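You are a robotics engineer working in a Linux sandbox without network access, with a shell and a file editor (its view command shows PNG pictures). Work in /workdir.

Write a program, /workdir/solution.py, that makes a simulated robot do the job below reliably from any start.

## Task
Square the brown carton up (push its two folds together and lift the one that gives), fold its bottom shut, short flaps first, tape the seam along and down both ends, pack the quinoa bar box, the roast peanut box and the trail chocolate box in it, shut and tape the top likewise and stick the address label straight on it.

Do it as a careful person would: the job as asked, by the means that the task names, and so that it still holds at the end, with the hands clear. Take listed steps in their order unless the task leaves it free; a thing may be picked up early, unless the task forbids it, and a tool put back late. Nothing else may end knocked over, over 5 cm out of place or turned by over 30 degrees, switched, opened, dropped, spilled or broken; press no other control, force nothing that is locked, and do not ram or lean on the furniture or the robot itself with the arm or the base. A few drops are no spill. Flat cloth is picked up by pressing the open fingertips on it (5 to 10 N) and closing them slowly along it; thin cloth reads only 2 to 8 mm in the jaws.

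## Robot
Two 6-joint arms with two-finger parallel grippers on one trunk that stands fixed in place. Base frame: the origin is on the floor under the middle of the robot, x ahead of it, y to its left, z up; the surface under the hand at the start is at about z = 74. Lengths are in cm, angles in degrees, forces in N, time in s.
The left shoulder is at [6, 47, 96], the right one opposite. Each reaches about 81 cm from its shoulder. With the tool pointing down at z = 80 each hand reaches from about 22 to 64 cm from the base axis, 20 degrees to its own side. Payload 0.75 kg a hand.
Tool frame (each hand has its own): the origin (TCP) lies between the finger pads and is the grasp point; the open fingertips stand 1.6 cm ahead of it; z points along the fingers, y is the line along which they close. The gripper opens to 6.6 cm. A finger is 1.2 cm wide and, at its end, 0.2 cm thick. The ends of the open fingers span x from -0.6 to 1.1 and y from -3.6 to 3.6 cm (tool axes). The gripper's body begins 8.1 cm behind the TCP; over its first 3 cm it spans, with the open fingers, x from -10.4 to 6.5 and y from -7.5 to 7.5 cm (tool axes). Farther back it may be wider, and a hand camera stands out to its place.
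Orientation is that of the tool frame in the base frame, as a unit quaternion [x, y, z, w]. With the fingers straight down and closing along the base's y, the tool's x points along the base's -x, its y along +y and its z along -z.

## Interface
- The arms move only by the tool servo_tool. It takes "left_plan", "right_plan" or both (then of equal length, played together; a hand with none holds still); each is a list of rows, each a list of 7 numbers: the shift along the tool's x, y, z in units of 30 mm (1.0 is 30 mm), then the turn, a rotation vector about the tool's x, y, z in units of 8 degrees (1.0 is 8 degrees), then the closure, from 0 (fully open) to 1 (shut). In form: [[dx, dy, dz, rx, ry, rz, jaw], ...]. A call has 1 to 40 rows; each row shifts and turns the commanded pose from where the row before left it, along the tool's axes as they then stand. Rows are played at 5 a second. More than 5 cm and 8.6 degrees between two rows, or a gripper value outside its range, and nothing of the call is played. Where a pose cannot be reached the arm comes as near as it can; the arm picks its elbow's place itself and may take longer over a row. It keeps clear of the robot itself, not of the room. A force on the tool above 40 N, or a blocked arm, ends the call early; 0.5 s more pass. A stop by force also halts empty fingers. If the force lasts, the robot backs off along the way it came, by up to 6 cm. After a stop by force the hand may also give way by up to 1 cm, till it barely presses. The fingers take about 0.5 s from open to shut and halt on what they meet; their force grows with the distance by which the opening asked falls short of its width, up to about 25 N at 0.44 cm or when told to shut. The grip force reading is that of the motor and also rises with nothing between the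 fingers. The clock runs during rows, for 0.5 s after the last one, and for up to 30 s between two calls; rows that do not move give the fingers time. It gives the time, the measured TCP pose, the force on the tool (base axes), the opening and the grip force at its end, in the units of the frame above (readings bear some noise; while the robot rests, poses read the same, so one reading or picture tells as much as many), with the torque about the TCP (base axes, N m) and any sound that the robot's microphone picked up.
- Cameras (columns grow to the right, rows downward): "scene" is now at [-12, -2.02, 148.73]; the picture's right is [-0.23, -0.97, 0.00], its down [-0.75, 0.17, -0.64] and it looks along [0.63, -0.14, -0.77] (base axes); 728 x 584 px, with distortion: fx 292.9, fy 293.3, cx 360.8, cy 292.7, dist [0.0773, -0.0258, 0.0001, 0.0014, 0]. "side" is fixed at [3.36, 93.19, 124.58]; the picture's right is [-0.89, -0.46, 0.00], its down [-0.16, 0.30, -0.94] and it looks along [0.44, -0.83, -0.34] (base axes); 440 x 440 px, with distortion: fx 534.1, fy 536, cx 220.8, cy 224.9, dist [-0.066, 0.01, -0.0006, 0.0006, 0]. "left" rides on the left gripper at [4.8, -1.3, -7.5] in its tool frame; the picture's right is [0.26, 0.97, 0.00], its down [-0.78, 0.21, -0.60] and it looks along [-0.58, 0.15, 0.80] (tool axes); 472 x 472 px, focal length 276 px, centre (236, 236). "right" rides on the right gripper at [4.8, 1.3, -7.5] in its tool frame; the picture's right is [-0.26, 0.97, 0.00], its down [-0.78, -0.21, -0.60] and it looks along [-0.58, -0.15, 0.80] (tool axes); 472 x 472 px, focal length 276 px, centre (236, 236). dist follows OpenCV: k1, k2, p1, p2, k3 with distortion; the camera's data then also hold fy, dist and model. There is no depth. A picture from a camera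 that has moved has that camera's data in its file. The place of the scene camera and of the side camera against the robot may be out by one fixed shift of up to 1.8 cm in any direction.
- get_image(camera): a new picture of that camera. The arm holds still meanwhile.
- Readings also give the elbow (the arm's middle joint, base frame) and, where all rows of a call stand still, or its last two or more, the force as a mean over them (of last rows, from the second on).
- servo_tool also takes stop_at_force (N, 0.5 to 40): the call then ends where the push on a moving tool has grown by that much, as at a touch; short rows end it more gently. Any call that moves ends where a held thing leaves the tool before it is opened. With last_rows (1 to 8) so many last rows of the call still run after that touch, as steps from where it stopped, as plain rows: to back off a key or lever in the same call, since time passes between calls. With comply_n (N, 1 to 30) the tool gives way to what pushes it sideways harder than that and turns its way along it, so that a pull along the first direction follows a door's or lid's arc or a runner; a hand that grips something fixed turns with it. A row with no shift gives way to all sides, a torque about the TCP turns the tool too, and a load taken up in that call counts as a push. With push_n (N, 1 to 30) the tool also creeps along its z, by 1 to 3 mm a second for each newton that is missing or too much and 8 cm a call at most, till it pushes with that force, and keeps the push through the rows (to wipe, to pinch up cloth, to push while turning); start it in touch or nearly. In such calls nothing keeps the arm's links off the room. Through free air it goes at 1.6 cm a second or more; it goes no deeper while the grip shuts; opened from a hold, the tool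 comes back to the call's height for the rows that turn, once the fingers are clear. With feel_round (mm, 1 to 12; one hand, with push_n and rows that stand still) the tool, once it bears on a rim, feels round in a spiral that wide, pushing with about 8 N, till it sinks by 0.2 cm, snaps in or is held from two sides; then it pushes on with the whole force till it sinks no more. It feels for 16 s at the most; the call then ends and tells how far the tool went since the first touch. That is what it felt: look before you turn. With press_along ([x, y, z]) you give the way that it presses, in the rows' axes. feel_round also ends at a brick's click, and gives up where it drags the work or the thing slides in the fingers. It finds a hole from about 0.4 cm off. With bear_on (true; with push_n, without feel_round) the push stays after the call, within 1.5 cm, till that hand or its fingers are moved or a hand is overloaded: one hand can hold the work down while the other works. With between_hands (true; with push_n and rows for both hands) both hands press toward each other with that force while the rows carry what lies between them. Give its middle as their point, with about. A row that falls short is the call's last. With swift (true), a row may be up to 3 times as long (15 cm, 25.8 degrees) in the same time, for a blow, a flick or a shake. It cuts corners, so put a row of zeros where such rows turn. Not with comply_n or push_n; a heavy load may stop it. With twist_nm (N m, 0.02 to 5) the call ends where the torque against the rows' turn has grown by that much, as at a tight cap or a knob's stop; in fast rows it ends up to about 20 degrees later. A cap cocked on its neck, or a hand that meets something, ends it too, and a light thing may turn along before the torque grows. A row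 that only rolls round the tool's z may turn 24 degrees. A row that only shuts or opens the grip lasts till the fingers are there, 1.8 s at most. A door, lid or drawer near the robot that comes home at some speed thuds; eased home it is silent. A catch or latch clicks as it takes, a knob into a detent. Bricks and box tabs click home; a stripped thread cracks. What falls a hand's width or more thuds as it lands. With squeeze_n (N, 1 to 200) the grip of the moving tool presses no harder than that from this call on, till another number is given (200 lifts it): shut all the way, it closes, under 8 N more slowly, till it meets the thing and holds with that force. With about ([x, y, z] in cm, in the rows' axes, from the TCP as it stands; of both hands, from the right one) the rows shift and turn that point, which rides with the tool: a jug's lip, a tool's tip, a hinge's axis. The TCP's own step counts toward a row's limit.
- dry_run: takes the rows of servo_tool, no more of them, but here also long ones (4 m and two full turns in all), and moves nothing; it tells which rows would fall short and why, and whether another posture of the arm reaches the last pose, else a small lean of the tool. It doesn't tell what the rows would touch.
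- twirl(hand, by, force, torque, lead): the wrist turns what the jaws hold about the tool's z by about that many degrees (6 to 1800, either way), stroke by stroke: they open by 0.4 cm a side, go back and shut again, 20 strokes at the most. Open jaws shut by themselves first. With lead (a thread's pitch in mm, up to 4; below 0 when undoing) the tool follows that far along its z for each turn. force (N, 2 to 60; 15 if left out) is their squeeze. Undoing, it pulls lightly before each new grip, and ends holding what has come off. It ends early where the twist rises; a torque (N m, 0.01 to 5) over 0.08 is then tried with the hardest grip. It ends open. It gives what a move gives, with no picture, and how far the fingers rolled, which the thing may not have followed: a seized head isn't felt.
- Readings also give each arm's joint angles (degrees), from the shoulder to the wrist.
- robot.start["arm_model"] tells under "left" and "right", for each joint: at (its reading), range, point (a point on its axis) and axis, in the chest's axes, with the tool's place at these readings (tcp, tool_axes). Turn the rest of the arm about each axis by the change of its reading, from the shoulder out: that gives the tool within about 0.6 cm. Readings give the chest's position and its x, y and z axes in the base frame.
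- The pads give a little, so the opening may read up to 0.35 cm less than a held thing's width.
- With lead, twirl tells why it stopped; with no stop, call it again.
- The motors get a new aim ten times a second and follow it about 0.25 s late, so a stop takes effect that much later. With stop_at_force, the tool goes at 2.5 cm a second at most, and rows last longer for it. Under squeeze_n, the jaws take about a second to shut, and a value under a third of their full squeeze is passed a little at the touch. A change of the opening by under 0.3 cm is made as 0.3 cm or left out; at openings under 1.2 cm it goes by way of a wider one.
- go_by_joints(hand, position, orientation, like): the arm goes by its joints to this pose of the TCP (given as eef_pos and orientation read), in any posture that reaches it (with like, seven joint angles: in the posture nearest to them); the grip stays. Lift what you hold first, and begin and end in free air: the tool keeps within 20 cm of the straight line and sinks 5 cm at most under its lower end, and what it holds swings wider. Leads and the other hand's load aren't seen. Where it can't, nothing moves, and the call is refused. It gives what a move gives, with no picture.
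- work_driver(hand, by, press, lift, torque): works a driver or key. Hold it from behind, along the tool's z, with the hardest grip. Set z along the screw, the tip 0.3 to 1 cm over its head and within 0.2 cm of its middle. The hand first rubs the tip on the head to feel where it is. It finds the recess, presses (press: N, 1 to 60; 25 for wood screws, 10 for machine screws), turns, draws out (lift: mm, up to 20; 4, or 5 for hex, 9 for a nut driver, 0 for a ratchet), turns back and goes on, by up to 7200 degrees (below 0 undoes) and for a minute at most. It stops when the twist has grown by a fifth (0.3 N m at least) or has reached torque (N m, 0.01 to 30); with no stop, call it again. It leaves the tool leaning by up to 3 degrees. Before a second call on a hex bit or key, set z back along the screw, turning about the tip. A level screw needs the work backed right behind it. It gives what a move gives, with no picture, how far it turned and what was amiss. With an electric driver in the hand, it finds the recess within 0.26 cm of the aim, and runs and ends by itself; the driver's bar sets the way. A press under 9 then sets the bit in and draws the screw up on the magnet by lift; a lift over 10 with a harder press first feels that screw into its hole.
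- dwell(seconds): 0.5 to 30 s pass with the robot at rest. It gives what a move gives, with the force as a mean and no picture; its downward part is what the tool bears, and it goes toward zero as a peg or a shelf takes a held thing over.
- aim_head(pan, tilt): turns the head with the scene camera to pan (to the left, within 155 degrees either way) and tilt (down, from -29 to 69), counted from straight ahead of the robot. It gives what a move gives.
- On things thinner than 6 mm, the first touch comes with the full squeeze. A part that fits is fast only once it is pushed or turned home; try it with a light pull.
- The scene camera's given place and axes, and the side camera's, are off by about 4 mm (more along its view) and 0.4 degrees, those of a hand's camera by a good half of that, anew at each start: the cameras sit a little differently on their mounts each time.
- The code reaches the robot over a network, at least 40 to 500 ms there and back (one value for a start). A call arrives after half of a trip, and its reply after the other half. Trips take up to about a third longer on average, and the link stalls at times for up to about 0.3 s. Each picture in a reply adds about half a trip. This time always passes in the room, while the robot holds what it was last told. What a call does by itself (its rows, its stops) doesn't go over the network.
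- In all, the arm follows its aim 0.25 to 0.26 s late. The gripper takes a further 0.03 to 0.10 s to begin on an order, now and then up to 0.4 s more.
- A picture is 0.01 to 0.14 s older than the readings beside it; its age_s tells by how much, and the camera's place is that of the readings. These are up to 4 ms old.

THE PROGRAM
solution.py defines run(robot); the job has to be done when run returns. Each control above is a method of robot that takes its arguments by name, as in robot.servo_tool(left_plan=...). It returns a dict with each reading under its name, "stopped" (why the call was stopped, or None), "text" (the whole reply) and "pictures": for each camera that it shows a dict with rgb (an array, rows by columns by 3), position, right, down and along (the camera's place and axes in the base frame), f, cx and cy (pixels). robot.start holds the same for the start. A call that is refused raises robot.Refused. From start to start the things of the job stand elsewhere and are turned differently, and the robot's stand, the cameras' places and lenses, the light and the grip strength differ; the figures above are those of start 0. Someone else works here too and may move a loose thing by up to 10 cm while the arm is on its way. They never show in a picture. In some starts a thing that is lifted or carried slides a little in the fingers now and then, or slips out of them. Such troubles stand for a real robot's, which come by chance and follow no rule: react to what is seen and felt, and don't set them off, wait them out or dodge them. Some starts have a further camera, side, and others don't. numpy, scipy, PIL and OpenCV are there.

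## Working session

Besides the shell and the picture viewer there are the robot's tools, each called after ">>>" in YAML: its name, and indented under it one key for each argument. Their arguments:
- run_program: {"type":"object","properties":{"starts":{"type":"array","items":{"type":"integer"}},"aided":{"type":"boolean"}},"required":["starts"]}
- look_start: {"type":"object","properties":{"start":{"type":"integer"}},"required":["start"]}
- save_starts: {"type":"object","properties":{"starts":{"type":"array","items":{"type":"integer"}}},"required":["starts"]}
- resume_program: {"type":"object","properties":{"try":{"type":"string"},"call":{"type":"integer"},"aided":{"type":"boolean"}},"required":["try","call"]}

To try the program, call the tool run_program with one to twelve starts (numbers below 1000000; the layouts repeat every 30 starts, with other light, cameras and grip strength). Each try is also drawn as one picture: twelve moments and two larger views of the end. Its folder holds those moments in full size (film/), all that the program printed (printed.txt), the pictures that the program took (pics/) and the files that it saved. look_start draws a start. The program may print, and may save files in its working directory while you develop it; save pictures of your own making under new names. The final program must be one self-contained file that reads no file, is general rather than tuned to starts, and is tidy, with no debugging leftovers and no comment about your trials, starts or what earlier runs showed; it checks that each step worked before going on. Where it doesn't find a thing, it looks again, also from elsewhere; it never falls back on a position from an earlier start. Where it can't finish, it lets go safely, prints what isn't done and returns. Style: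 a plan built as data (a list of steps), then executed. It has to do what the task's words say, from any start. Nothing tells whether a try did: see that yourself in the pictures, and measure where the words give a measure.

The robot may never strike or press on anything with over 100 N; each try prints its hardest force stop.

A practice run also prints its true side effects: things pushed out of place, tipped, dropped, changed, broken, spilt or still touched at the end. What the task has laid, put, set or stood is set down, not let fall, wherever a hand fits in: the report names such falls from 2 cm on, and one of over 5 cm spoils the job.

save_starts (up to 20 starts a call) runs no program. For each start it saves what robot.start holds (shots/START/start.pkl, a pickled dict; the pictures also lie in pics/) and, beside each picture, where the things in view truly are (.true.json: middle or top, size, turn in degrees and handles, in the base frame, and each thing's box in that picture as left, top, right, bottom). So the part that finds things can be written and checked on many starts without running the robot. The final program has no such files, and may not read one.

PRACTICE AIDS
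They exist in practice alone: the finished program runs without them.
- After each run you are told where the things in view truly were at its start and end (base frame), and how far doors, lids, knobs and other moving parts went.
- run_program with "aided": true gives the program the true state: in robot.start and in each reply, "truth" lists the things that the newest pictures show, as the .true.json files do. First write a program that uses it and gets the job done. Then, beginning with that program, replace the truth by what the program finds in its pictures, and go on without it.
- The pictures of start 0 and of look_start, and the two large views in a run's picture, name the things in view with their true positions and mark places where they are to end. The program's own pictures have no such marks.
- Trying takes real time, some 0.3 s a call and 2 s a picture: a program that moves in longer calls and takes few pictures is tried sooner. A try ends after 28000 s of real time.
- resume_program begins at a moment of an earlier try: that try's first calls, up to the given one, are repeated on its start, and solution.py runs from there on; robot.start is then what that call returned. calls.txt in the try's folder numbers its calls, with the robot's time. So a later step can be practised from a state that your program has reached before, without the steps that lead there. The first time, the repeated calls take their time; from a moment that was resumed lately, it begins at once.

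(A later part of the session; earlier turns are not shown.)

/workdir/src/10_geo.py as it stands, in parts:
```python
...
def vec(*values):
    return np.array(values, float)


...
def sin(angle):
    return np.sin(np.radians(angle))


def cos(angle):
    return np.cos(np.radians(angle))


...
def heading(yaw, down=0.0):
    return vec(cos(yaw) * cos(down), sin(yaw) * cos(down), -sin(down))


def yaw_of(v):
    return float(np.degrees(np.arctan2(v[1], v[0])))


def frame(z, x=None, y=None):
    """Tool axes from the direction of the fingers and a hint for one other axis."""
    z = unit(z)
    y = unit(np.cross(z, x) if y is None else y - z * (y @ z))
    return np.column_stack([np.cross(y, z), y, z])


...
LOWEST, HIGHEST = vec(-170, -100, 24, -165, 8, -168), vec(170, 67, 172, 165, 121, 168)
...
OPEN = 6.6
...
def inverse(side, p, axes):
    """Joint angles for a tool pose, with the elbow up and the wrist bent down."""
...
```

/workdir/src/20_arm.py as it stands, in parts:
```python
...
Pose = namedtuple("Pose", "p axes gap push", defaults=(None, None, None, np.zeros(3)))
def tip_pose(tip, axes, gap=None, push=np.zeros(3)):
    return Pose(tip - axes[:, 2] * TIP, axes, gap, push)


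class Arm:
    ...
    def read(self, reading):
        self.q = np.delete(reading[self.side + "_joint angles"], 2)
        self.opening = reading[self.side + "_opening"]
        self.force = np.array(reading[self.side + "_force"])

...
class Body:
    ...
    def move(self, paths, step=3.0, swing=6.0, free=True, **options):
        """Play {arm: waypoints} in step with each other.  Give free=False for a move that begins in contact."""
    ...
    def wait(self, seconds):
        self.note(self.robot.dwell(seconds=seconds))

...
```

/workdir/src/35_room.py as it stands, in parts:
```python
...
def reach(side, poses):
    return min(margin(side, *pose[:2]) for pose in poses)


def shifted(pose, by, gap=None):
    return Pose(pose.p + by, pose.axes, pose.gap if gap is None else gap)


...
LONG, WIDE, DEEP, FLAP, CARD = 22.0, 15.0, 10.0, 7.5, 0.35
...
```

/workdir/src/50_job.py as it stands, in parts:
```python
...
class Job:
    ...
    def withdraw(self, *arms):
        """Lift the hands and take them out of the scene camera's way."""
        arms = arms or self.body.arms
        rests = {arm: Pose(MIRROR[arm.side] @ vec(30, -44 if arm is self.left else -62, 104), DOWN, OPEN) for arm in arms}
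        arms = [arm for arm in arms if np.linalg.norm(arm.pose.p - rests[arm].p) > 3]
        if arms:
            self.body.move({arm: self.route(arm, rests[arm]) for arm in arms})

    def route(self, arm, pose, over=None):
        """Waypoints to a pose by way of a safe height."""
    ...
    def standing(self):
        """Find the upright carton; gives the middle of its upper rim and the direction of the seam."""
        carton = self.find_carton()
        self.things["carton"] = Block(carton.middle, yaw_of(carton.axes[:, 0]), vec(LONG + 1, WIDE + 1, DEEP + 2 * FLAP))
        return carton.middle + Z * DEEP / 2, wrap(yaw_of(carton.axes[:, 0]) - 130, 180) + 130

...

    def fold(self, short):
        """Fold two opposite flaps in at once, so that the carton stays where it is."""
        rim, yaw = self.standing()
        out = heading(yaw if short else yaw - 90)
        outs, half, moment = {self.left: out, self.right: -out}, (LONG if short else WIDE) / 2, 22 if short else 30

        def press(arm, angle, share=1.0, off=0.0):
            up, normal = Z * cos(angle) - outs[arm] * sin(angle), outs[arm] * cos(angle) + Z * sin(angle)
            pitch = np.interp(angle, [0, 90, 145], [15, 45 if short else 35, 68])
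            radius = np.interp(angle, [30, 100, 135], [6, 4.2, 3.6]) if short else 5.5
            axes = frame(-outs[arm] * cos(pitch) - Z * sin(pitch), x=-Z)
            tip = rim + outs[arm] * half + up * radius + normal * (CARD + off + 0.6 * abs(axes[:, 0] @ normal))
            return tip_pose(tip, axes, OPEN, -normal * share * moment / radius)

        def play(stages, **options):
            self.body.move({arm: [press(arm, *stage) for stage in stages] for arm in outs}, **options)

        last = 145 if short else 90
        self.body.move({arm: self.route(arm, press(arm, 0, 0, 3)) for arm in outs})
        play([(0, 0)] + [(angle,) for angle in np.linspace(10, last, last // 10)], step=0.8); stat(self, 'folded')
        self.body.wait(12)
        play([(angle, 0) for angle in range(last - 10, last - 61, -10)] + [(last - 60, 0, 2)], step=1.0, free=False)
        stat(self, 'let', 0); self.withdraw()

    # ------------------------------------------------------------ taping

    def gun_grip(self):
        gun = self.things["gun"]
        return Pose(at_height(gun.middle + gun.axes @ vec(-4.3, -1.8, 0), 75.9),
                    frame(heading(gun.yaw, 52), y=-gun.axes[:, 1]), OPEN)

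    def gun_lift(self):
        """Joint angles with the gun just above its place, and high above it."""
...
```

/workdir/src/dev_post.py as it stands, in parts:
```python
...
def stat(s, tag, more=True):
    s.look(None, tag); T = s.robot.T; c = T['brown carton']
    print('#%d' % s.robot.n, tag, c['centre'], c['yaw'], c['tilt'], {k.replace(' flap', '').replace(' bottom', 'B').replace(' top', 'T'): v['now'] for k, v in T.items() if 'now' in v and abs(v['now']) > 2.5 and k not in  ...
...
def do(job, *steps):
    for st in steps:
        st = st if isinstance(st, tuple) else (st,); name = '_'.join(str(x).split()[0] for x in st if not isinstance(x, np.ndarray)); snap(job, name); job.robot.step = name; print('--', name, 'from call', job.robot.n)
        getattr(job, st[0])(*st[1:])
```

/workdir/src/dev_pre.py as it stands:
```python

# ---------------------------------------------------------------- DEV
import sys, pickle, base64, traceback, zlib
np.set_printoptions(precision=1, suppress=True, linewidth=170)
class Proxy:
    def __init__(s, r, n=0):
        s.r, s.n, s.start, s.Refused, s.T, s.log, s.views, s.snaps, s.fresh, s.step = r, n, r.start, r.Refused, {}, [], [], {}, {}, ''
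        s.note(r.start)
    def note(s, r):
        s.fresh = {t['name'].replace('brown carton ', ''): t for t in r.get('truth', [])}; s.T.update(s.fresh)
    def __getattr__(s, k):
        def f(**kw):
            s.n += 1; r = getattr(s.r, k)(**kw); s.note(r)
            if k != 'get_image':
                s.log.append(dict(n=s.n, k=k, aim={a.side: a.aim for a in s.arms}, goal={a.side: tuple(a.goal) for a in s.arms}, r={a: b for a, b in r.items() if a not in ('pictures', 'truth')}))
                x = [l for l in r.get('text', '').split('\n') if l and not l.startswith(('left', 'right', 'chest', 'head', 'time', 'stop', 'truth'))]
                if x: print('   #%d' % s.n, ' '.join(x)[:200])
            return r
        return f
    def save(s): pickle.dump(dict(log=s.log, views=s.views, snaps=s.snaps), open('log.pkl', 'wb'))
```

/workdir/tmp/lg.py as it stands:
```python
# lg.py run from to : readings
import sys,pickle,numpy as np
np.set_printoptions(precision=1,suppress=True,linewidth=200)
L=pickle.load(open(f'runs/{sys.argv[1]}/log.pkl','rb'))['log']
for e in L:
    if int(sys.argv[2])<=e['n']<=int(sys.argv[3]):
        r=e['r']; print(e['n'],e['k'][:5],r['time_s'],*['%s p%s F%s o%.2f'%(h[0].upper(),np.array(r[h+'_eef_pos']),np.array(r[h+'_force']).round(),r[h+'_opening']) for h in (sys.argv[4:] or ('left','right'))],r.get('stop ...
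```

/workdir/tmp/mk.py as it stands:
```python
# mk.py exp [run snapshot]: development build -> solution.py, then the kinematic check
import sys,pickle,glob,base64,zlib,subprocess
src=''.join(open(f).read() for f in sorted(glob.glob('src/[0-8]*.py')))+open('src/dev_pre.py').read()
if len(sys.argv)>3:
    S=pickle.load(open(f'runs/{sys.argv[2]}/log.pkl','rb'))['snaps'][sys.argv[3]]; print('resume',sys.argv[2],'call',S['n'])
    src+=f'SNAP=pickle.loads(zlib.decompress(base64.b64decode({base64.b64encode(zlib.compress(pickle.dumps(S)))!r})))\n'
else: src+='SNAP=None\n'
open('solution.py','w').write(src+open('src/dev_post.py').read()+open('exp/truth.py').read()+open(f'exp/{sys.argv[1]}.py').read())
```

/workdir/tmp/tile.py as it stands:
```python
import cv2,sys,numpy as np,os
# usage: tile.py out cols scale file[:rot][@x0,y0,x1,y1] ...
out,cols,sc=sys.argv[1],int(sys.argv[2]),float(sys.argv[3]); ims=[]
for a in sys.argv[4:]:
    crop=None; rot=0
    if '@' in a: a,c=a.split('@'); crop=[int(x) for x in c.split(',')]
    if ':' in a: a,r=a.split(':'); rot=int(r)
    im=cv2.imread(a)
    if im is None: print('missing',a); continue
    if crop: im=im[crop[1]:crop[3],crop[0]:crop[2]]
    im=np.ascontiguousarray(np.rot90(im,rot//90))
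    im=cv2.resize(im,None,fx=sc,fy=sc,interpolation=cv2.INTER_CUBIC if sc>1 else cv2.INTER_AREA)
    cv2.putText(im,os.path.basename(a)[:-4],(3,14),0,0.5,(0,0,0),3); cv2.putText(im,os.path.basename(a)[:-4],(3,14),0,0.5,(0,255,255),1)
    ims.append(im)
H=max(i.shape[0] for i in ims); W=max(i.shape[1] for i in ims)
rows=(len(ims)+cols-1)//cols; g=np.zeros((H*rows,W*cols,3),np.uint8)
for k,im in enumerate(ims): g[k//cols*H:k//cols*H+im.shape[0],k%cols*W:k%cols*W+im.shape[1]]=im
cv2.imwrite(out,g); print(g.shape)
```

>>> resume_program:
  try: "035_start3"
  call: 170
  aided: true

```text
start 3: the program ran to its end; ended at 468 s after 36 calls; force stops 0; side effects: parcel gun is still touched; picture: runs/039_start3/film.png
truly, at the start (base frame, cm): brown carton middle [51.4, -16.3, 74.2], turned -88.0 degrees; quinoa bar box middle [41.2, 2.2, 75.9], turned -38.0 degrees; brown carton inside top [46.9, -16.4, 81.8], turned -88.0 degrees; roast peanut box middle [41.7, 12.8, 76.0], turned -13.0 degrees; trail chocolate box middle [53.0, 5.4, 75.5], turned -83.0 degrees; address label middle [62.7, 4.5, 81.5], turned -84.0 degrees; brown carton back wall middle [51.9, -31.2, 75.1], turned to 178.0 degrees (shut 90.0, open 0.0); brown carton back bottom flap middle [43.0, -31.5, 75.1], turned to 0.0 degrees (shut 90.0, open 0.0); brown carton right bottom flap middle [43.5, -35.0, 74.4], turned to -0.0 degrees (shut 90.0, open 0.0); brown carton back top flap middle [60.7, -31.0, 75.1], turned to 0.0 degrees (shut 90.0, open 0.0); red tape gun middle [51.3, -49.6, 76.9], turned 15.0 degrees; brown carton front bottom flap middle [42.5, -16.5, 74.2], turned to 0.0 degrees (shut 90.0, open 0.0); brown carton left wall middle [51.3, -12.8, 74.8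], turned to 2.0 degrees (shut 90.0, open 0.0); brown carton left bottom flap middle [42.8, -13.0, 74.8], turned to 0.0 degrees (shut 90.0, open 0.0); brown carton front top flap middle [60.3, -16.0, 74.2], turned to 0.0 degrees (shut 90.0, open 0.0); brown carton left top flap middle [59.8, -12.5, 74.8], turned to 0.0 degrees (shut 90.0, open 0.0)
truly, at the end (base frame, cm): brown carton middle [40.0, -20.4, 86.6], turned -18.0 degrees; quinoa bar box middle [46.2, 27.0, 75.9], turned -90.0 degrees; brown carton inside top [42.3, -13.1, 91.1], turned -18.0 degrees; roast peanut box middle [36.9, 26.8, 76.0], turned -90.0 degrees; trail chocolate box middle [56.0, 27.2, 75.5], turned -90.0 degrees; address label middle [62.7, 4.5, 81.5], turned -84.0 degrees; red tape gun middle [43.5, -13.7, 113.1], turned -63.0 degrees; brown carton back bottom flap middle [43.2, -8.5, 94.0], turned to 53.3 degrees (shut 90.0, open 0.0); brown carton back wall middle [44.1, -5.6, 86.6], turned to 88.0 degrees (shut 90.0, open 0.0); brown carton left bottom flap middle [35.1, -10.6, 91.4], turned to 89.1 degrees (shut 90.0, open 0.0); brown carton right bottom flap middle [49.1, -15.3, 91.4], turned to 88.7 degrees (shut 90.0, open 0.0); brown carton front bottom flap middle [41.0, -17.5, 94.0], turned to 53.2 degrees (shut 90.0, open 0.0); brown carton left wall middle [31.4, -9.6, 86.6], turned to 92.0 degrees (shut 90.0, open 0.0); brown carton right wall middle [52.8, -16.3, 86.6], turned to 92.0 degrees (shut 90.0, open 0.0); brown carton back top flap middle [44.1, -5.6, 77.8], turned to 0.7 degrees (shut 90.0, open 0.0); brown carton left top flap middle [31.4, -9.6, 78.2], turned to -0.0 degrees (shut 90.0, open 0.0)
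truly, parts that move: brown carton back wall turns from 90 (shut) to 0 (open) degrees: 178 at the start, 87.6 to 178 on the way, 88 at the end; brown carton back bottom flap turns from 90 (shut) to 0 (open) degrees: 0 at the start, 0 to 90.3 on the way, 53.3 at the end; brown carton right bottom flap turns from 90 (shut) to 0 (open) degrees: -0 at the start, -0 to 90.5 on the way, 88.7 at the end; brown carton back top flap turns from 90 (shut) to 0 (open) degrees: 0 at the start, 0 to 2.3 on the way, 0.7 at the end; brown carton front bottom flap turns from 90 (shut) to 0 (open) degrees: 0 at the start, 0 to 90.4 on the way, 53.2 at the end; brown carton left wall turns from 90 (shut) to 0 (open) degrees: 2 at the start, 2 to 92.4 on the way, 92 at the end; brown carton left bottom flap turns from 90 (shut) to 0 (open) degrees: 0 at the start, 0 to 90.4 on the way, 89.1 at the end; brown carton front top flap turns from 90 (shut) to 0 (open) degrees: 0 at the start, 0 to 1.9 on the way, 1 at the end
 -18.0 90 [90.3, 86.6] gun [4.3 2.1 0.2] [-4.8  0.3  1.9] o 2.19 lag [ 0.   0.1 -0.1] [ 1.  0. -7.] L [-0.   0.  -0.2] [ 2. -2. 16.] 
pivot 10.153940399650127
#179 over [39.1, -19.8, 86.6] -18.0 90 [90.3, 86.7] gun [4.  1.5 0.7] [-5.3 -0.2  0.7] o 2.19 lag [-0.2  0.2 -0. ] [-8. -3. -7.] L [-0.1  0.  -0.2] [ 1. -2. 17.] 
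#181 wall2 [39.1, -19.8, 86.6] -18.0 90 [90.3, 86.7] gun [4.2 1.5 0.8] [-5.3 -0.2  0.8] o 2.19 lag [-0.2  0.2  0.7] [11.  3. -3.] L [-0.1  0.  -0.2] [ 2. -1. 18.] 
#183 wall4 [39.1, -19.8, 86.6] -18.0 90 [90.3, 86.7] gun [4.1 1.6 0.8] [-5.2 -0.3  0.8] o 2.19 lag [-0.1  0.3  0.8] [12.  2. -2.] L [-0.1  0.  -0.2] [ 1. -1. 18.] 
#185 wallup [39.1, -19.8, 86.6] -18.0 90 [90.3, 86.7] gun [4.  1.6 0.7] [-5.3 -0.3  0.8] o 2.19 lag [ 0.1 -0.2  0.2] [ 4. -1. -4.] L [-0.1  0.  -0.2] [ 2. -2. 17.] 
   #186 heard: rip
#187 top0 [39.1, -19.8, 86.6] -18.0 90 [90.4, 86.7] gun [3.8 1.6 1.3] [-5.4 -0.1 -0.2] o 2.19 lag [ 1.1 -0.9  0.6] [5. 3. 5.] L [-0.1  0.  -0.1] [ 2. -2. 18.] 
#189 aside [39.1, -19.8, 86.6] -18.0 90 [90.3, 90.3] gun [3.9 1.5 1.3] [-5.4 -0.2 -0.2] o 2.19 lag [ 1.1 -0.9  0.5] [5. 3. 4.] L [-0.2 -0.1 -0.1] [ 2. -2. 20.] 
   #190 heard: snap
#191 top1 [39.1, -19.8, 86.6] -18.0 90 [90.3, 90.3] gun [3.8 1.5 1.4] [-5.4 -0.2 -0.1] o 2.19 lag [ 0.9 -0.4  0.5] [3. 4. 4.] L [-0.3 -0.1 -0.1] [ 3. -4. 21.] 
   #192 heard: rip
#193 edge [39.1, -19.8, 86.6] -18.0 90 [53.3, 90.3] gun [3.7 1.6 1.6] [-5.4 -0.3  0.1] o 2.19 lag [ 1.6 -0.1  1.8] [ 1. -0. -3.] L [-0.3 -0.1 -0.1] [ 4. -4. 22.] 
#195 down [39.1, -19.8, 86.6] -18.0 90 [53.3, 90.3] gun [3.6 1.5 1.6] [-5.6 -0.1  0.1] o 2.19 lag [-0.5  0.5  0.8] [-2.  2. -1.] L [-0.3 -0.1 -0.1] [ 4. -2. 21.] 
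#197 l50 [39.1, -19.8, 86.6] -18.0 90 [53.3, 90.3] gun [3.7 1.5 1.6] [-5.6 -0.2  0.1] o 2.19 lag [-0.5  0.3  0.3] [-1.  1. -7.] L [-0.3 -0.1 -0.1] [ 3. -2. 22.] 
#199 l40 [39.9, -20.2, 86.6] -18.0 90 [53.4, 90.3] gun [3.6 1.5 1.5] [-5.6 -0.2  0.1] o 2.19 lag [-0.6  0.2  0. ] [-2.  2. -6.] L [-0.2 -0.1 -0.1] [ 2. -2. 22.] 
#201 l30 [40.1, -20.2, 86.6] -18.0 90 [65.5, 90.3] gun [3.8 1.5 1.5] [-5.5 -0.2  0. ] o 2.19 lag [-0.1 -0.3 -0.2] [-3.  2. -5.] L [-0.2 -0.1 -0.1] [ 3. -3. 20.] 
#203 off [40.1, -20.2, 86.6] -18.0 90 [53.3, 90.3] gun [3.7 1.5 1.6] [-5.5 -0.2  0.1] o 2.19 lag [0.1 0.1 0.3] [ 0. -5. -5.] L [-0.2 -0.1 -0.1] [ 3. -2. 22.] 
#206 end [40.0, -20.4, 86.6] -18.0 90 [53.2, 53.3] gun [3.9 1.5 1.3] [-5.3 -0.1 -0.2] o 2.19 lag [0.2 0.  0.1] [-5. -3. -7.] L [-0.4 -0.1  0.5] [ 7. -4.  0.] 
end at call 206
```

```bash
cd /workdir/runs/039_start3 && B=@250,150,470,440; python3 ../../tmp/tile.py ../../tmp/a.png 6 1.45 179sover.png$B 183swall4.png$B 185swallup.png$B 187stop0.png$B 189saside.png$B 191stop1.png$B 193sedge.png$B 195sdown.png$B 199sl40.png$B 201sl30.png$B 203soff.png$B 206send.png$B
```

```text
(840, 1914, 3)
```

View /workdir/tmp/a.png

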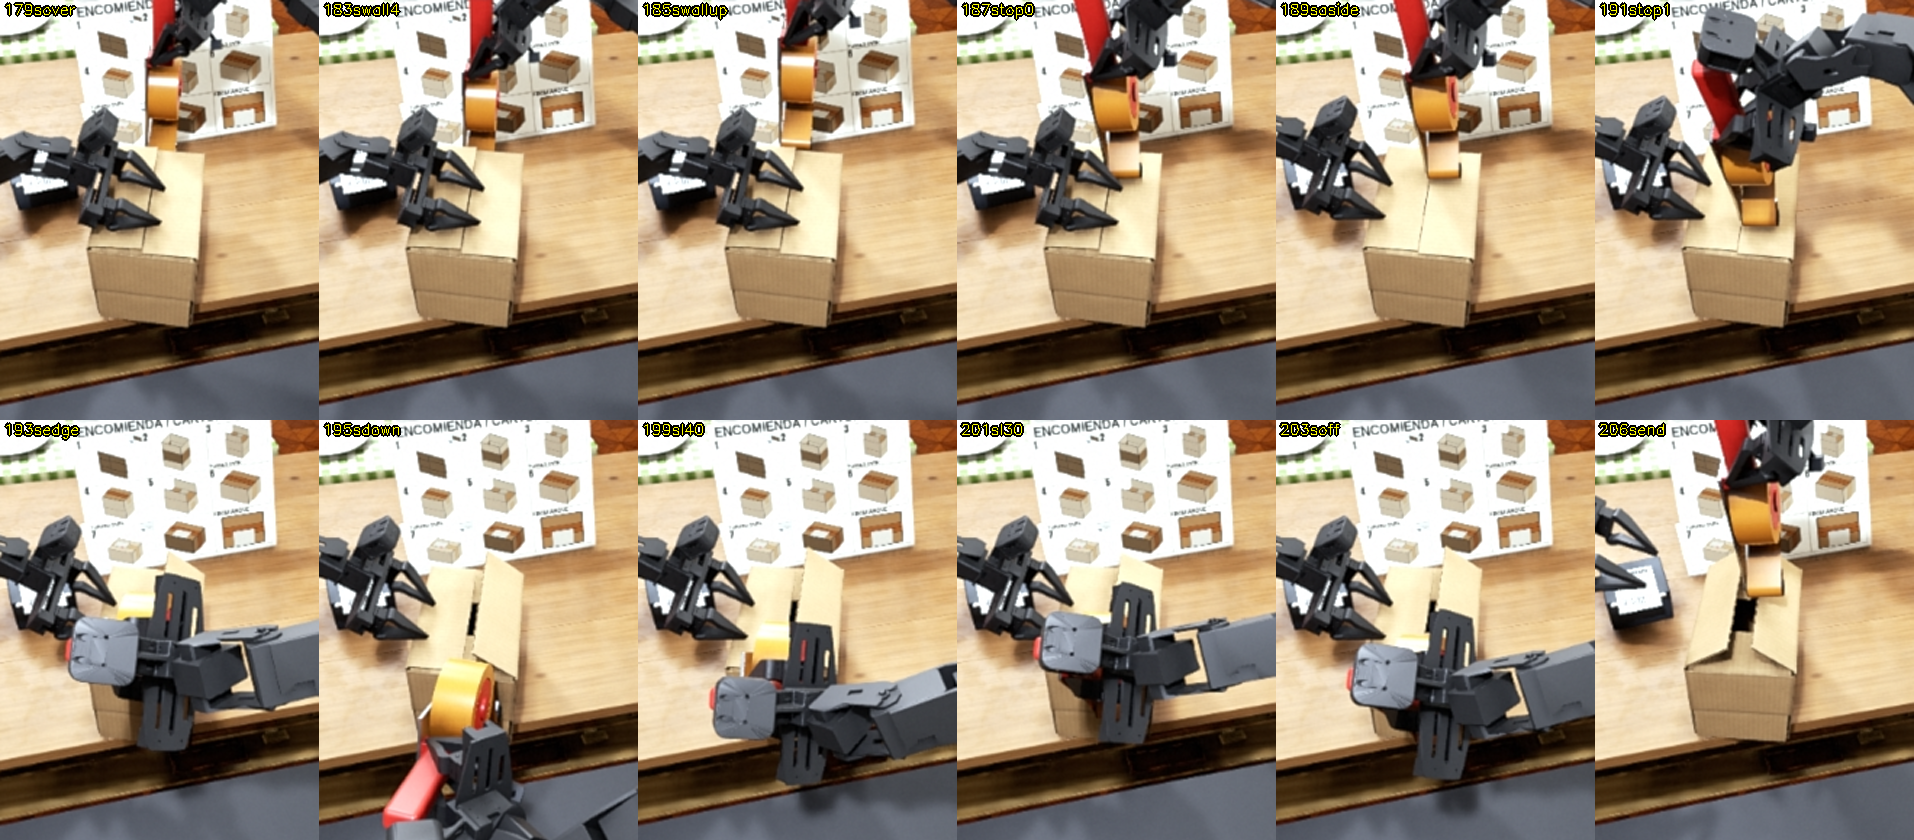

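```bash
cd /workdir && python3 - <<'E'
s=open('src/50_job.py').read()
i=s.index('    def fold(self, short):'); j=s.index('    # ------------------------------------------------------------ taping')
s=s[:i]+'''    def fold(self, short):
        """Fold two opposite flaps in at once, so that the carton stays where it is."""
        rim, yaw = self.standing()
        last = 145 if short else 90
        presses = {arm: flap_press(arm.side, rim, yaw, short)[1] for arm in self.body.arms}

        def play(stages, **options):
            self.body.move({arm: [press(*stage) for stage in stages] for arm, press in presses.items()}, **options)

        self.body.move({arm: self.route(arm, press(0, 0, 3)) for arm, press in presses.items()})
        play([(0, 0)] + [(angle,) for angle in np.linspace(10, last, last // 10)], step=0.8); stat(self, 'folded')
        self.body.wait(12)
        play([(angle, 0) for angle in range(last - 10, last - 61, -10)] + [(last - 60, 0, 2)], step=1.0, free=False)
        stat(self, 'let', 0); self.withdraw()

'''+s[j:]
open('src/50_job.py','w').write(s)
open('src/37_poses.py','w').write('''

# ---------------------------------------------------------------- hand poses on the upright carton

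def flap_press(side, rim, yaw, short):
    """How a hand folds the flap on its side: the room in its joints, and its pose by the flap's angle."""
    out = heading(yaw if short else yaw - 90) * (1 if side == "left" else -1)
    half, moment = (LONG / 2, 22) if short else (WIDE / 2, 30)

    def press(angle, share=1.0, off=0.0):
        up, normal = Z * cos(angle) - out * sin(angle), out * cos(angle) + Z * sin(angle)
        pitch = np.interp(angle, [0, 90, 145], [15, 45 if short else 40, 68])
        radius = np.interp(angle, [30, 100, 135], [6, 4.2, 3.6]) if short else 5.5
        axes = frame(heading(yaw_of(-out) + skew, pitch), x=-Z)
        tip = rim + out * half + up * radius + normal * (CARD + off + 0.6 * abs(axes[:, 0] @ normal))
        return tip_pose(tip, axes, 0.0 if skew else OPEN, -normal * share * moment / radius)

    for skew in (0, 15, 25, 35, 45) if side == "left" and not short else (0,):
        room = reach(side, [press(0, 0, 3), press(45), press(90)] + [press(145)] * short)
        if room > 6:
            break
    return room, press


def straddle(rim, yaw, up=0.0, force=0.0):
    """The left hand with a fingertip on each long flap."""
    return tip_pose(rim + heading(yaw) * 4 + Z * (0.75 + up), frame(heading(yaw + 180, 55), x=-Z), OPEN, -Z * force)


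def steady(rim, yaw, up=0.0, force=0.0):
    """The left hand on the left flap, out of the tape gun's way."""
    poses = [tip_pose(rim + heading(yaw - 90) * 5.8 + heading(yaw) + Z * (0.8 + up), frame(heading(yaw + 90 + skew, 45), x=-Z), 0.0, -Z * force)
             for skew in (45, 35, 25, 15, 0)]
    return poses[max([0] + [k for k, pose in enumerate(poses) if reach("left", [shifted(pose, Z * (4 - up))]) > 6])]
''')
E
cat > tmp/k7.py <<'E'
exec(''.join(open(f).read() for f in ('src/10_geo.py','src/20_arm.py','src/35_room.py','src/37_poses.py')))
np.set_printoptions(precision=0,suppress=True,linewidth=170)
def gun(roller,t,g,al=42):
    u=-Z*cos(g)-t*sin(g); w=np.cross(Z,t); v=np.cross(w,u)
    return Pose(roller-18.45*u+3.25*v-.7*w,frame(u*cos(al)-w*sin(al),y=-v),0)
def path(c,t,l0,l1,l2):
    return [(c-t*14.5+Z*2,l0),(c-t*14.5-Z*5.5,l0),(c-t*12.55,l0),(c-t*11+Z*1.2,(l0+l1)/2),(c-t*6+Z*1.2,l1),(c+Z*1.2,l1),(c+t*5+Z*1.2,l1),(c+t*11+Z*1.2,(2*l1+l2)/3),(c+t*12.2+Z*.8,(l1+2*l2)/3),(c+t*12.55,l2),(c+t*12.55-Z*5.5,l2),(c+t*12.55-Z*5.5,35)]
for cx,cy in ((42,-6),(42,-10),(42,-14),(42,-18),(36.5,-14),(36.5,-18),(36.5,-22)):
  for top in (91.6,84.4):
    out=[]
    for psi in (125,135,145):
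        t=heading(psi); c=vec(cx,cy,top); ok=[]
        for l0 in (-75,-60,-45,-30,-15,0):
            Q=np.array([inverse('right',*gun(p,t,l)[:2]) for p,l in path(c+.4*Z,t,l0,0,62)])
            m=min((Q-LOWEST).min(),(HIGHEST-Q).min())
            if m>1 and abs(np.diff(Q,axis=0)).max()<100: ok.append(l0)
        f=[flap_press(s,c,psi,sh)[0] for sh in (True,False) for s in ('left','right')]
        out.append(f'{psi}:{(ok[0],ok[-1]) if ok else "--"}'+str(np.array(f+[reach('left',[straddle(c,psi,5),straddle(c,psi)]),reach('left',[steady(c,psi,4)])])))
    print(cx,cy,top,*out)
E
python3 tmp/k7.py
```

```text
42 -6 91.6 125:--[-12.  12.   7.   9.  28.  12.] 135:--[  8. -13.  13.  -3.  30.  20.] 145:(0, 0)[ 21. -13.  18.   0.  36.  23.]
42 -6 84.4 125:--[-13.   6.  12.   1.  17.  14.] 135:--[  3. -13.   7.  -8.  20.   9.] 145:(-15, 0)[ 15. -13.  12.  -6.  26.   7.]
42 -10 91.6 125:--[-4.  9. 13.  5. 32. 11.] 135:(-60, 0)[ 10. -13.   6. -12.  31.  19.] 145:(-15, 0)[ 23. -13.  10.   3.  29.   8.]
42 -10 84.4 125:--[-8.  8.  7. -3. 23. 14.] 135:(-45, 0)[  7. -13.  11. -13.  26.   9.] 145:(-30, 0)[ 20. -13.  14.  -4.  24.  13.]
42 -14 91.6 125:--[ -1.   6.  -3.   1.  22. -13.] 135:(-45, 0)[ 12. -13.  15.  -5.  19.  14.] 145:(-15, 0)[ 18. -13.   7.   7.   9.  21.]
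42 -14 84.4 125:(-60, 0)[-4.  9. -1. -7. 20. -5.] 135:(-45, 0)[ 12. -13.  11. -10.  19.   7.] 145:(-30, 0)[ 15. -13.  12.  -3.  15.  12.]
42 -18 91.6 125:(-75, 0)[  3.   2. -13.  -3. -13. -13.] 135:(-45, 0)[ -2. -13. -13.  -0. -13. -13.] 145:(-15, 0)[-13. -16.  11.  12. -13.  10.]
42 -18 84.4 125:(-60, 0)[  0.   6. -13. -10.  10. -13.] 135:(-45, 0)[  6. -13.  -2.  -8.   4.  -3.] 145:(-30, 0)[ -4. -14.   7.  -1. -13.   8.]
36.5 -14 91.6 125:--[ 4. 11.  9.  8. 30. 19.] 135:(-75, 0)[17.  1. 12. -5. 28. 10.] 145:(-45, 0)[ 24. -13.  13.   2.  23.  18.]
36.5 -14 84.4 125:(-75, 0)[ 1. 15. 12. -5. 25. 10.] 135:(-60, 0)[ 16.   5.   8. -11.  24.  14.] 145:(-45, 0)[ 20. -13.   9.  -8.  20.  17.]
36.5 -18 91.6 125:(-75, 0)[  6.   8.   4.   4.  14. -13.] 135:(-75, 0)[17. -2.  8. -5.  6. 18.] 145:(-45, 0)[  6. -15.  10.   7. -13.  11.]
36.5 -18 84.4 125:(-75, 0)[ 6. 12.  4. -9. 17.  6.] 135:(-60, 0)[ 14.   3.  11. -12.  14.  11.] 145:(-45, 0)[  9. -11.   6.  -7.  10.  14.]
36.5 -22 91.6 125:(-75, 0)[-13.   4. -13.  -1. -13. -13.] 135:(-60, 0)[-13.  -5. -13.   0. -13. -13.] 145:(-45, 0)[-13. -17.   9.   7. -13.   9.]
36.5 -22 84.4 125:(-75, 0)[  3.   9. -13. -12. -13. -13.] 135:(-60, 0)[-13.  -0.  -3. -12. -13.   1.] 145:(-45, 0)[-13. -12.   5.  -6. -13.   9.]
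```

```bash
cd /workdir && sed -i 's/pitch = np.interp(angle, \[0, 90, 145\], \[15, 45 if short else 40, 68\])/pitch = np.interp(angle, [0, 90, 145], [15, 45, 68]) if short else 42/' src/37_poses.py && sed -i 's/for psi in (125,135,145)/for psi in (132,138,144)/; s/for sh in (True,False)/for sh in (False,)/; s/((42,-6),(42,-10),(42,-14),(42,-18),(36.5,-14),(36.5,-18),(36.5,-22))/((42,-9),(42,-12),(42,-15),(36.5,-12),(36.5,-15),(36.5,-18))/' tmp/k7.py && python3 tmp/k7.py
```

```text
42 -9 91.6 132:--[21. -1. 33. 17.] 138:(-30, 0)[21. -3. 33. 14.] 144:(-15, 0)[19.  2. 31. 11.]
42 -9 84.4 132:--[11. -2. 23.  7.] 138:(-45, 0)[10. -4. 26. 15.] 144:(-30, 0)[ 7.  1. 26. 14.]
42 -12 91.6 132:(-60, 0)[ 9. -3. 28. 18.] 138:(-30, 0)[11. -2. 26. 16.] 144:(-15, 0)[11.  4. 23. 14.]
42 -12 84.4 132:(-60, 0)[12. -2. 23.  9.] 138:(-45, 0)[11. -1. 22.  8.] 144:(-30, 0)[ 8.  4. 20. 15.]
42 -15 91.6 132:(-60, 0)[-13.  -5.  14.  -6.] 138:(-30, 0)[13.  0.  9. 15.] 144:(-15, 0)[10.  7.  0. 14.]
42 -15 84.4 132:(-60, 0)[  4. -13.  17.   9.] 138:(-45, 0)[ 9.  2. 15.  9.] 144:(-30, 0)[ 8.  8. 13.  7.]
36.5 -12 91.6 132:(-75, 0)[21.  1. 33. 14.] 138:(-75, 0)[19. -6. 32. 10.] 144:(-45, 0)[17. -1. 30. 23.]
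36.5 -12 84.4 132:(-75, 0)[10.  3. 25. 15.] 138:(-60, 0)[  7. -10.  27.  14.] 144:(-45, 0)[12.  2. 25.  7.]
36.5 -15 91.6 132:(-75, 0)[ 8. -2. 27. 15.] 138:(-60, 0)[ 8. -6. 24. 12.] 144:(-45, 0)[17.  2. 19.  9.]
36.5 -15 84.4 132:(-60, 0)[10.  2. 22.  6.] 138:(-60, 0)[ 8. -7. 21. 14.] 144:(-45, 0)[12.  5. 19. 13.]
36.5 -18 91.6 132:(-75, 0)[ 9. -6.  9. 12.] 138:(-60, 0)[ 7. -2.  1. 11.] 144:(-45, 0)[ 15.   6. -13.   9.]
36.5 -18 84.4 132:(-60, 0)[ 9. -8. 15.  7.] 138:(-60, 0)[ 7.  1. 13. 14.] 144:(-45, 0)[11.  8. 10. 13.]
```

```bash
cd /workdir && cat > tmp/k8.py <<'E'
exec(''.join(open(f).read() for f in ('src/10_geo.py','src/20_arm.py','src/35_room.py','src/37_poses.py')))
np.set_printoptions(precision=0,suppress=True,linewidth=170)
for c in (vec(42,-12,91.6),vec(42,-12,84.4),vec(36.5,-15,84.4)):
  p=flap_press('right',c,138,False)[1]
  print(c,*[inverse('right',*p(*a)[:2]) for a in ((0,0,3),(45,),(90,))])
E
python3 tmp/k8.py
```

```text
[ 42. -12.  92.] [ 40. -17. 137.  27.  14. -31.] [ 42.  -2. 124.  25.  11. -29.] [ 42.   5. 123.  47.   6. -51.]
[ 42. -12.  84.] [  40.   -6.  143.  130.    8. -136.] [  42.    8.  129.  136.    7. -140.] [  42.   16.  126.  156.   11. -160.]
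[ 36. -15.  84.] [  44.  -18.  155.  149.    6. -152.] [  45.   -1.  142.  165.    9. -168.] [  45.    8.  139.  172.   15. -174.]
```

```bash
cd /workdir && python3 - <<'E'
s=open('src/37_poses.py').read()
s=s.replace('''    for skew in (0, 15, 25, 35, 45) if side == "left" and not short else (0,):
        room = reach(side, [press(0, 0, 3), press(45), press(90)] + [press(145)] * short)
        if room > 6:
            break
    return room, press''','''    for skew in (0,) if short else (0, 15, 25, 35, 45):
        room = reach(side, [press(0, 0, 3), press(45), press(90)] + [press(145)] * short)
        if room > 6:
            break
    return room, press''').replace("if short else 42","if short else 38")
open('src/37_poses.py','w').write(s)
E
python3 tmp/k7.py; python3 tmp/k8.py
cat > exp/f7.py <<'E'
def dev(job):
    do(job, ('swing', vec(42, -12, 0), 136), ('fold', False), 'take_gun')
E
python3 tmp/mk.py f7 034_start3 swing_160 && python3 tmp/fake.py
```

```text
42 -9 91.6 132:--[ 9. 15. 33. 17.] 138:(-30, 0)[ 9. 11. 33. 14.] 144:(-15, 0)[ 9. 18. 31. 11.]
42 -9 84.4 132:--[11.  7. 23.  7.] 138:(-45, 0)[10. 13. 26. 15.] 144:(-30, 0)[ 7. 19. 26. 14.]
42 -12 91.6 132:(-60, 0)[16.  7. 28. 18.] 138:(-30, 0)[16. 14. 26. 16.] 144:(-15, 0)[14. 21. 23. 14.]
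42 -12 84.4 132:(-60, 0)[13. 10. 23.  9.] 138:(-45, 0)[11. 16. 22.  8.] 144:(-30, 0)[ 9.  9. 20. 15.]
42 -15 91.6 132:(-60, 0)[-6. 11. 14. -6.] 138:(-30, 0)[16. 18.  9. 15.] 144:(-15, 0)[14.  8.  0. 14.]
42 -15 84.4 132:(-60, 0)[ 7. 14. 17.  9.] 138:(-45, 0)[11. 19. 15.  9.] 144:(-30, 0)[ 9. 12. 13.  7.]
36.5 -12 91.6 132:(-75, 0)[ 7. 14. 33. 14.] 138:(-75, 0)[ 7. 10. 32. 10.] 144:(-45, 0)[18. 17. 30. 23.]
36.5 -12 84.4 132:(-75, 0)[10. 16. 25. 15.] 138:(-60, 0)[ 7. 13. 27. 14.] 144:(-45, 0)[13. 19. 25.  7.]
36.5 -15 91.6 132:(-75, 0)[15.  6. 27. 15.] 138:(-60, 0)[13. 13. 24. 12.] 144:(-45, 0)[10. 20. 19.  9.]
36.5 -15 84.4 132:(-60, 0)[11.  8. 22.  6.] 138:(-60, 0)[ 9. 17. 21. 14.] 144:(-45, 0)[13. 20. 19. 13.]
36.5 -18 91.6 132:(-75, 0)[15. 10.  9. 12.] 138:(-60, 0)[13. 17.  1. 11.] 144:(-45, 0)[ 10.   7. -13.   9.]
36.5 -18 84.4 132:(-60, 0)[10. 11. 15.  7.] 138:(-60, 0)[ 8. 15. 13. 14.] 144:(-45, 0)[ 6.  8. 10. 13.]
[ 42. -12.  92.] [ 29. -14. 137.  69.  28. -89.] [ 33.   0. 124.  73.  24. -90.] [  34.    7.  123.   86.   22. -104.]
[ 42. -12.  84.] [  29.   -3.  143.  104.   27. -128.] [  33.   10.  129.  106.   24. -127.] [  34.   18.  126.  117.   25. -138.]
[ 36. -15.  84.] [  29.  -14.  155.  106.   27. -130.] [  35.    1.  142.  116.   25. -137.] [  36.   10.  139.  129.   28. -150.]
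resume 034_start3 call 146
kinematics ok
```

>>> resume_program:
  try: "034_start3"
  call: 146
  aided: true

```text
start 3: the program ran to its end; ended at 397 s after 24 calls; force stops 0; side effects: parcel gun is still touched; picture: runs/040_start3/film.png
truly, at the start (base frame, cm): brown carton middle [51.4, -16.3, 74.2], turned -88.0 degrees; quinoa bar box middle [41.2, 2.2, 75.9], turned -38.0 degrees; brown carton inside top [46.9, -16.4, 81.8], turned -88.0 degrees; roast peanut box middle [41.7, 12.8, 76.0], turned -13.0 degrees; trail chocolate box middle [53.0, 5.4, 75.5], turned -83.0 degrees; address label middle [62.7, 4.5, 81.5], turned -84.0 degrees; brown carton back wall middle [51.9, -31.2, 75.1], turned to 178.0 degrees (shut 90.0, open 0.0); brown carton back bottom flap middle [43.0, -31.5, 75.1], turned to 0.0 degrees (shut 90.0, open 0.0); brown carton right bottom flap middle [43.5, -35.0, 74.4], turned to -0.0 degrees (shut 90.0, open 0.0); brown carton back top flap middle [60.7, -31.0, 75.1], turned to 0.0 degrees (shut 90.0, open 0.0); red tape gun middle [51.3, -49.6, 76.9], turned 15.0 degrees; brown carton front bottom flap middle [42.5, -16.5, 74.2], turned to 0.0 degrees (shut 90.0, open 0.0); brown carton left wall middle [51.3, -12.8, 74.8], turned to 2.0 degrees (shut 90.0, open 0.0); brown carton left bottom flap middle [42.8, -13.0, 74.8], turned to 0.0 degrees (shut 90.0, open 0.0); brown carton front top flap middle [60.3, -16.0, 74.2], turned to 0.0 degrees (shut 90.0, open 0.0); brown carton left top flap middle [59.8, -12.5, 74.8], turned to 0.0 degrees (shut 90.0, open 0.0)
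truly, at the end (base frame, cm): brown carton middle [32.1, -22.6, 86.6], turned -41.0 degrees; quinoa bar box middle [46.2, 27.0, 75.9], turned -90.0 degrees; brown carton inside top [37.1, -16.8, 91.1], turned -41.0 degrees; roast peanut box middle [36.9, 26.8, 76.0], turned -90.0 degrees; trail chocolate box middle [56.0, 27.2, 75.5], turned -90.0 degrees; address label middle [62.7, 4.5, 81.5], turned -84.0 degrees; red tape gun middle [52.9, -52.7, 110.5], turned 15.0 degrees; brown carton right wall middle [45.7, -24.3, 86.6], turned to 88.6 degrees (shut 90.0, open 0.0); brown carton right bottom flap middle [42.9, -21.7, 91.4], turned to 88.4 degrees (shut 90.0, open 0.0); brown carton front bottom flap middle [33.8, -20.6, 94.5], turned to 42.9 degrees (shut 90.0, open 0.0); brown carton right top flap middle [45.7, -24.3, 78.2], turned to -0.0 degrees (shut 90.0, open 0.0)
truly, parts that move: brown carton back wall turns from 90 (shut) to 0 (open) degrees: 178 at the start, 88.9 to 178 on the way, 91.4 at the end; brown carton back bottom flap turns from 90 (shut) to 0 (open) degrees: 0 at the start, -0.7 to 1.5 on the way, 1.5 at the end; brown carton right bottom flap turns from 90 (shut) to 0 (open) degrees: -0 at the start, -0 to 146 on the way, 88.4 at the end; brown carton back top flap turns from 90 (shut) to 0 (open) degrees: 0 at the start, -1.2 to 0.3 on the way, -0.9 at the end; brown carton front bottom flap turns from 90 (shut) to 0 (open) degrees: 0 at the start, -1.9 to 79.2 on the way, 42.9 at the end; brown carton left wall turns from 90 (shut) to 0 (open) degrees: 2 at the start, 2 to 91.1 on the way, 88.6 at the end; brown carton left bottom flap turns from 90 (shut) to 0 (open) degrees: 0 at the start, 0 to 147 on the way, 89 at the end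; brown carton front top flap turns from 90 (shut) to 0 (open) degrees: 0 at the start, 0 to 1.7 on the way, 1.3 at the end
-- swing_136 from call 146
#151 pinched [36.1, -9.7, 86.6] -88.0 90 {'rightB': 88.4, 'left wall': 90.3, 'leftB': 89.0} L tip[ 29.9  44.2 102.5] lag[ 0.2 -0.2 -0.1] F[ 3. -1.  0.] R tip[36.1 -9.8 94.2] lag[-0.   0.1  0.3] F[-1. -2.  1.]
0.28
#156 swung [36.1, -17.9, 86.6] -44.0 90 {'rightB': 88.2, 'left wall': 89.9, 'leftB': 88.8} 
-- fold_False from call 156
#160 folded [32.1, -22.6, 86.6] -42.0 90 {'rightB': 88.8, 'frontB': 79.1, 'left wall': 88.8, 'leftB': 89.2} L tip[ 42.6 -10.9  91.1] lag[ 0.2 -0.   1.3] F[ 2. -1.  2.] R tip[ 40.  -13.9  92.2] lag[0.1 0.1 0.2] F[1. 0. 4.]
#163 let [32.1, -22.6, 86.6] -41.0 90 {'rightB': 88.4, 'frontB': 42.9, 'left wall': 88.6, 'leftB': 89.0} 
-- take_gun from call 164
#170 gun [32.1, -22.6, 86.6] -41.0 90 {'rightB': 88.4, 'frontB': 42.9, 'left wall': 88.6, 'leftB': 89.0} L tip[ 30.   44.1 102.7] lag[ 0.  -0.1 -0.3] F[ 2. -1.  2.] R tip[ 51.4 -55.8 108.3] lag[ 0.1  0.2 -0.2] F[ 2. -0. -5.]
2.19 {'name': 'red tape gun', 'centre': [52.9, -52.7, 110.5], 'size': [30.7, 12.5, 5.8], 'yaw': 15.0, 'tilt': 31, 'foot_top_z': [99.9, 121.0], 'handles': [[44.7, -56.6, 107.4]]}
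end at call 170
```

```bash
cd /workdir/runs/040_start3 && B=@180,200,520,480; python3 ../../tmp/tile.py ../../tmp/a.png 4 1.3 156sswung.png$B film/0[3-7]*.png 160sfolded.png$B 163slet.png$B; python3 ../../tmp/lg.py 040_start3 157 162
```

```text
(1040, 3328, 3)Traceback (most recent call last):
  File "/workdir/runs/040_start3/../../tmp/lg.py", line 4, in <module>
    L=pickle.load(open(f'runs/{sys.argv[1]}/log.pkl','rb'))['log']
                  ~~~~^^^^^^^^^^^^^^^^^^^^^^^^^^^^^^^^^^^^
FileNotFoundError: [Errno 2] No such file or directory: 'runs/040_start3/log.pkl'
```

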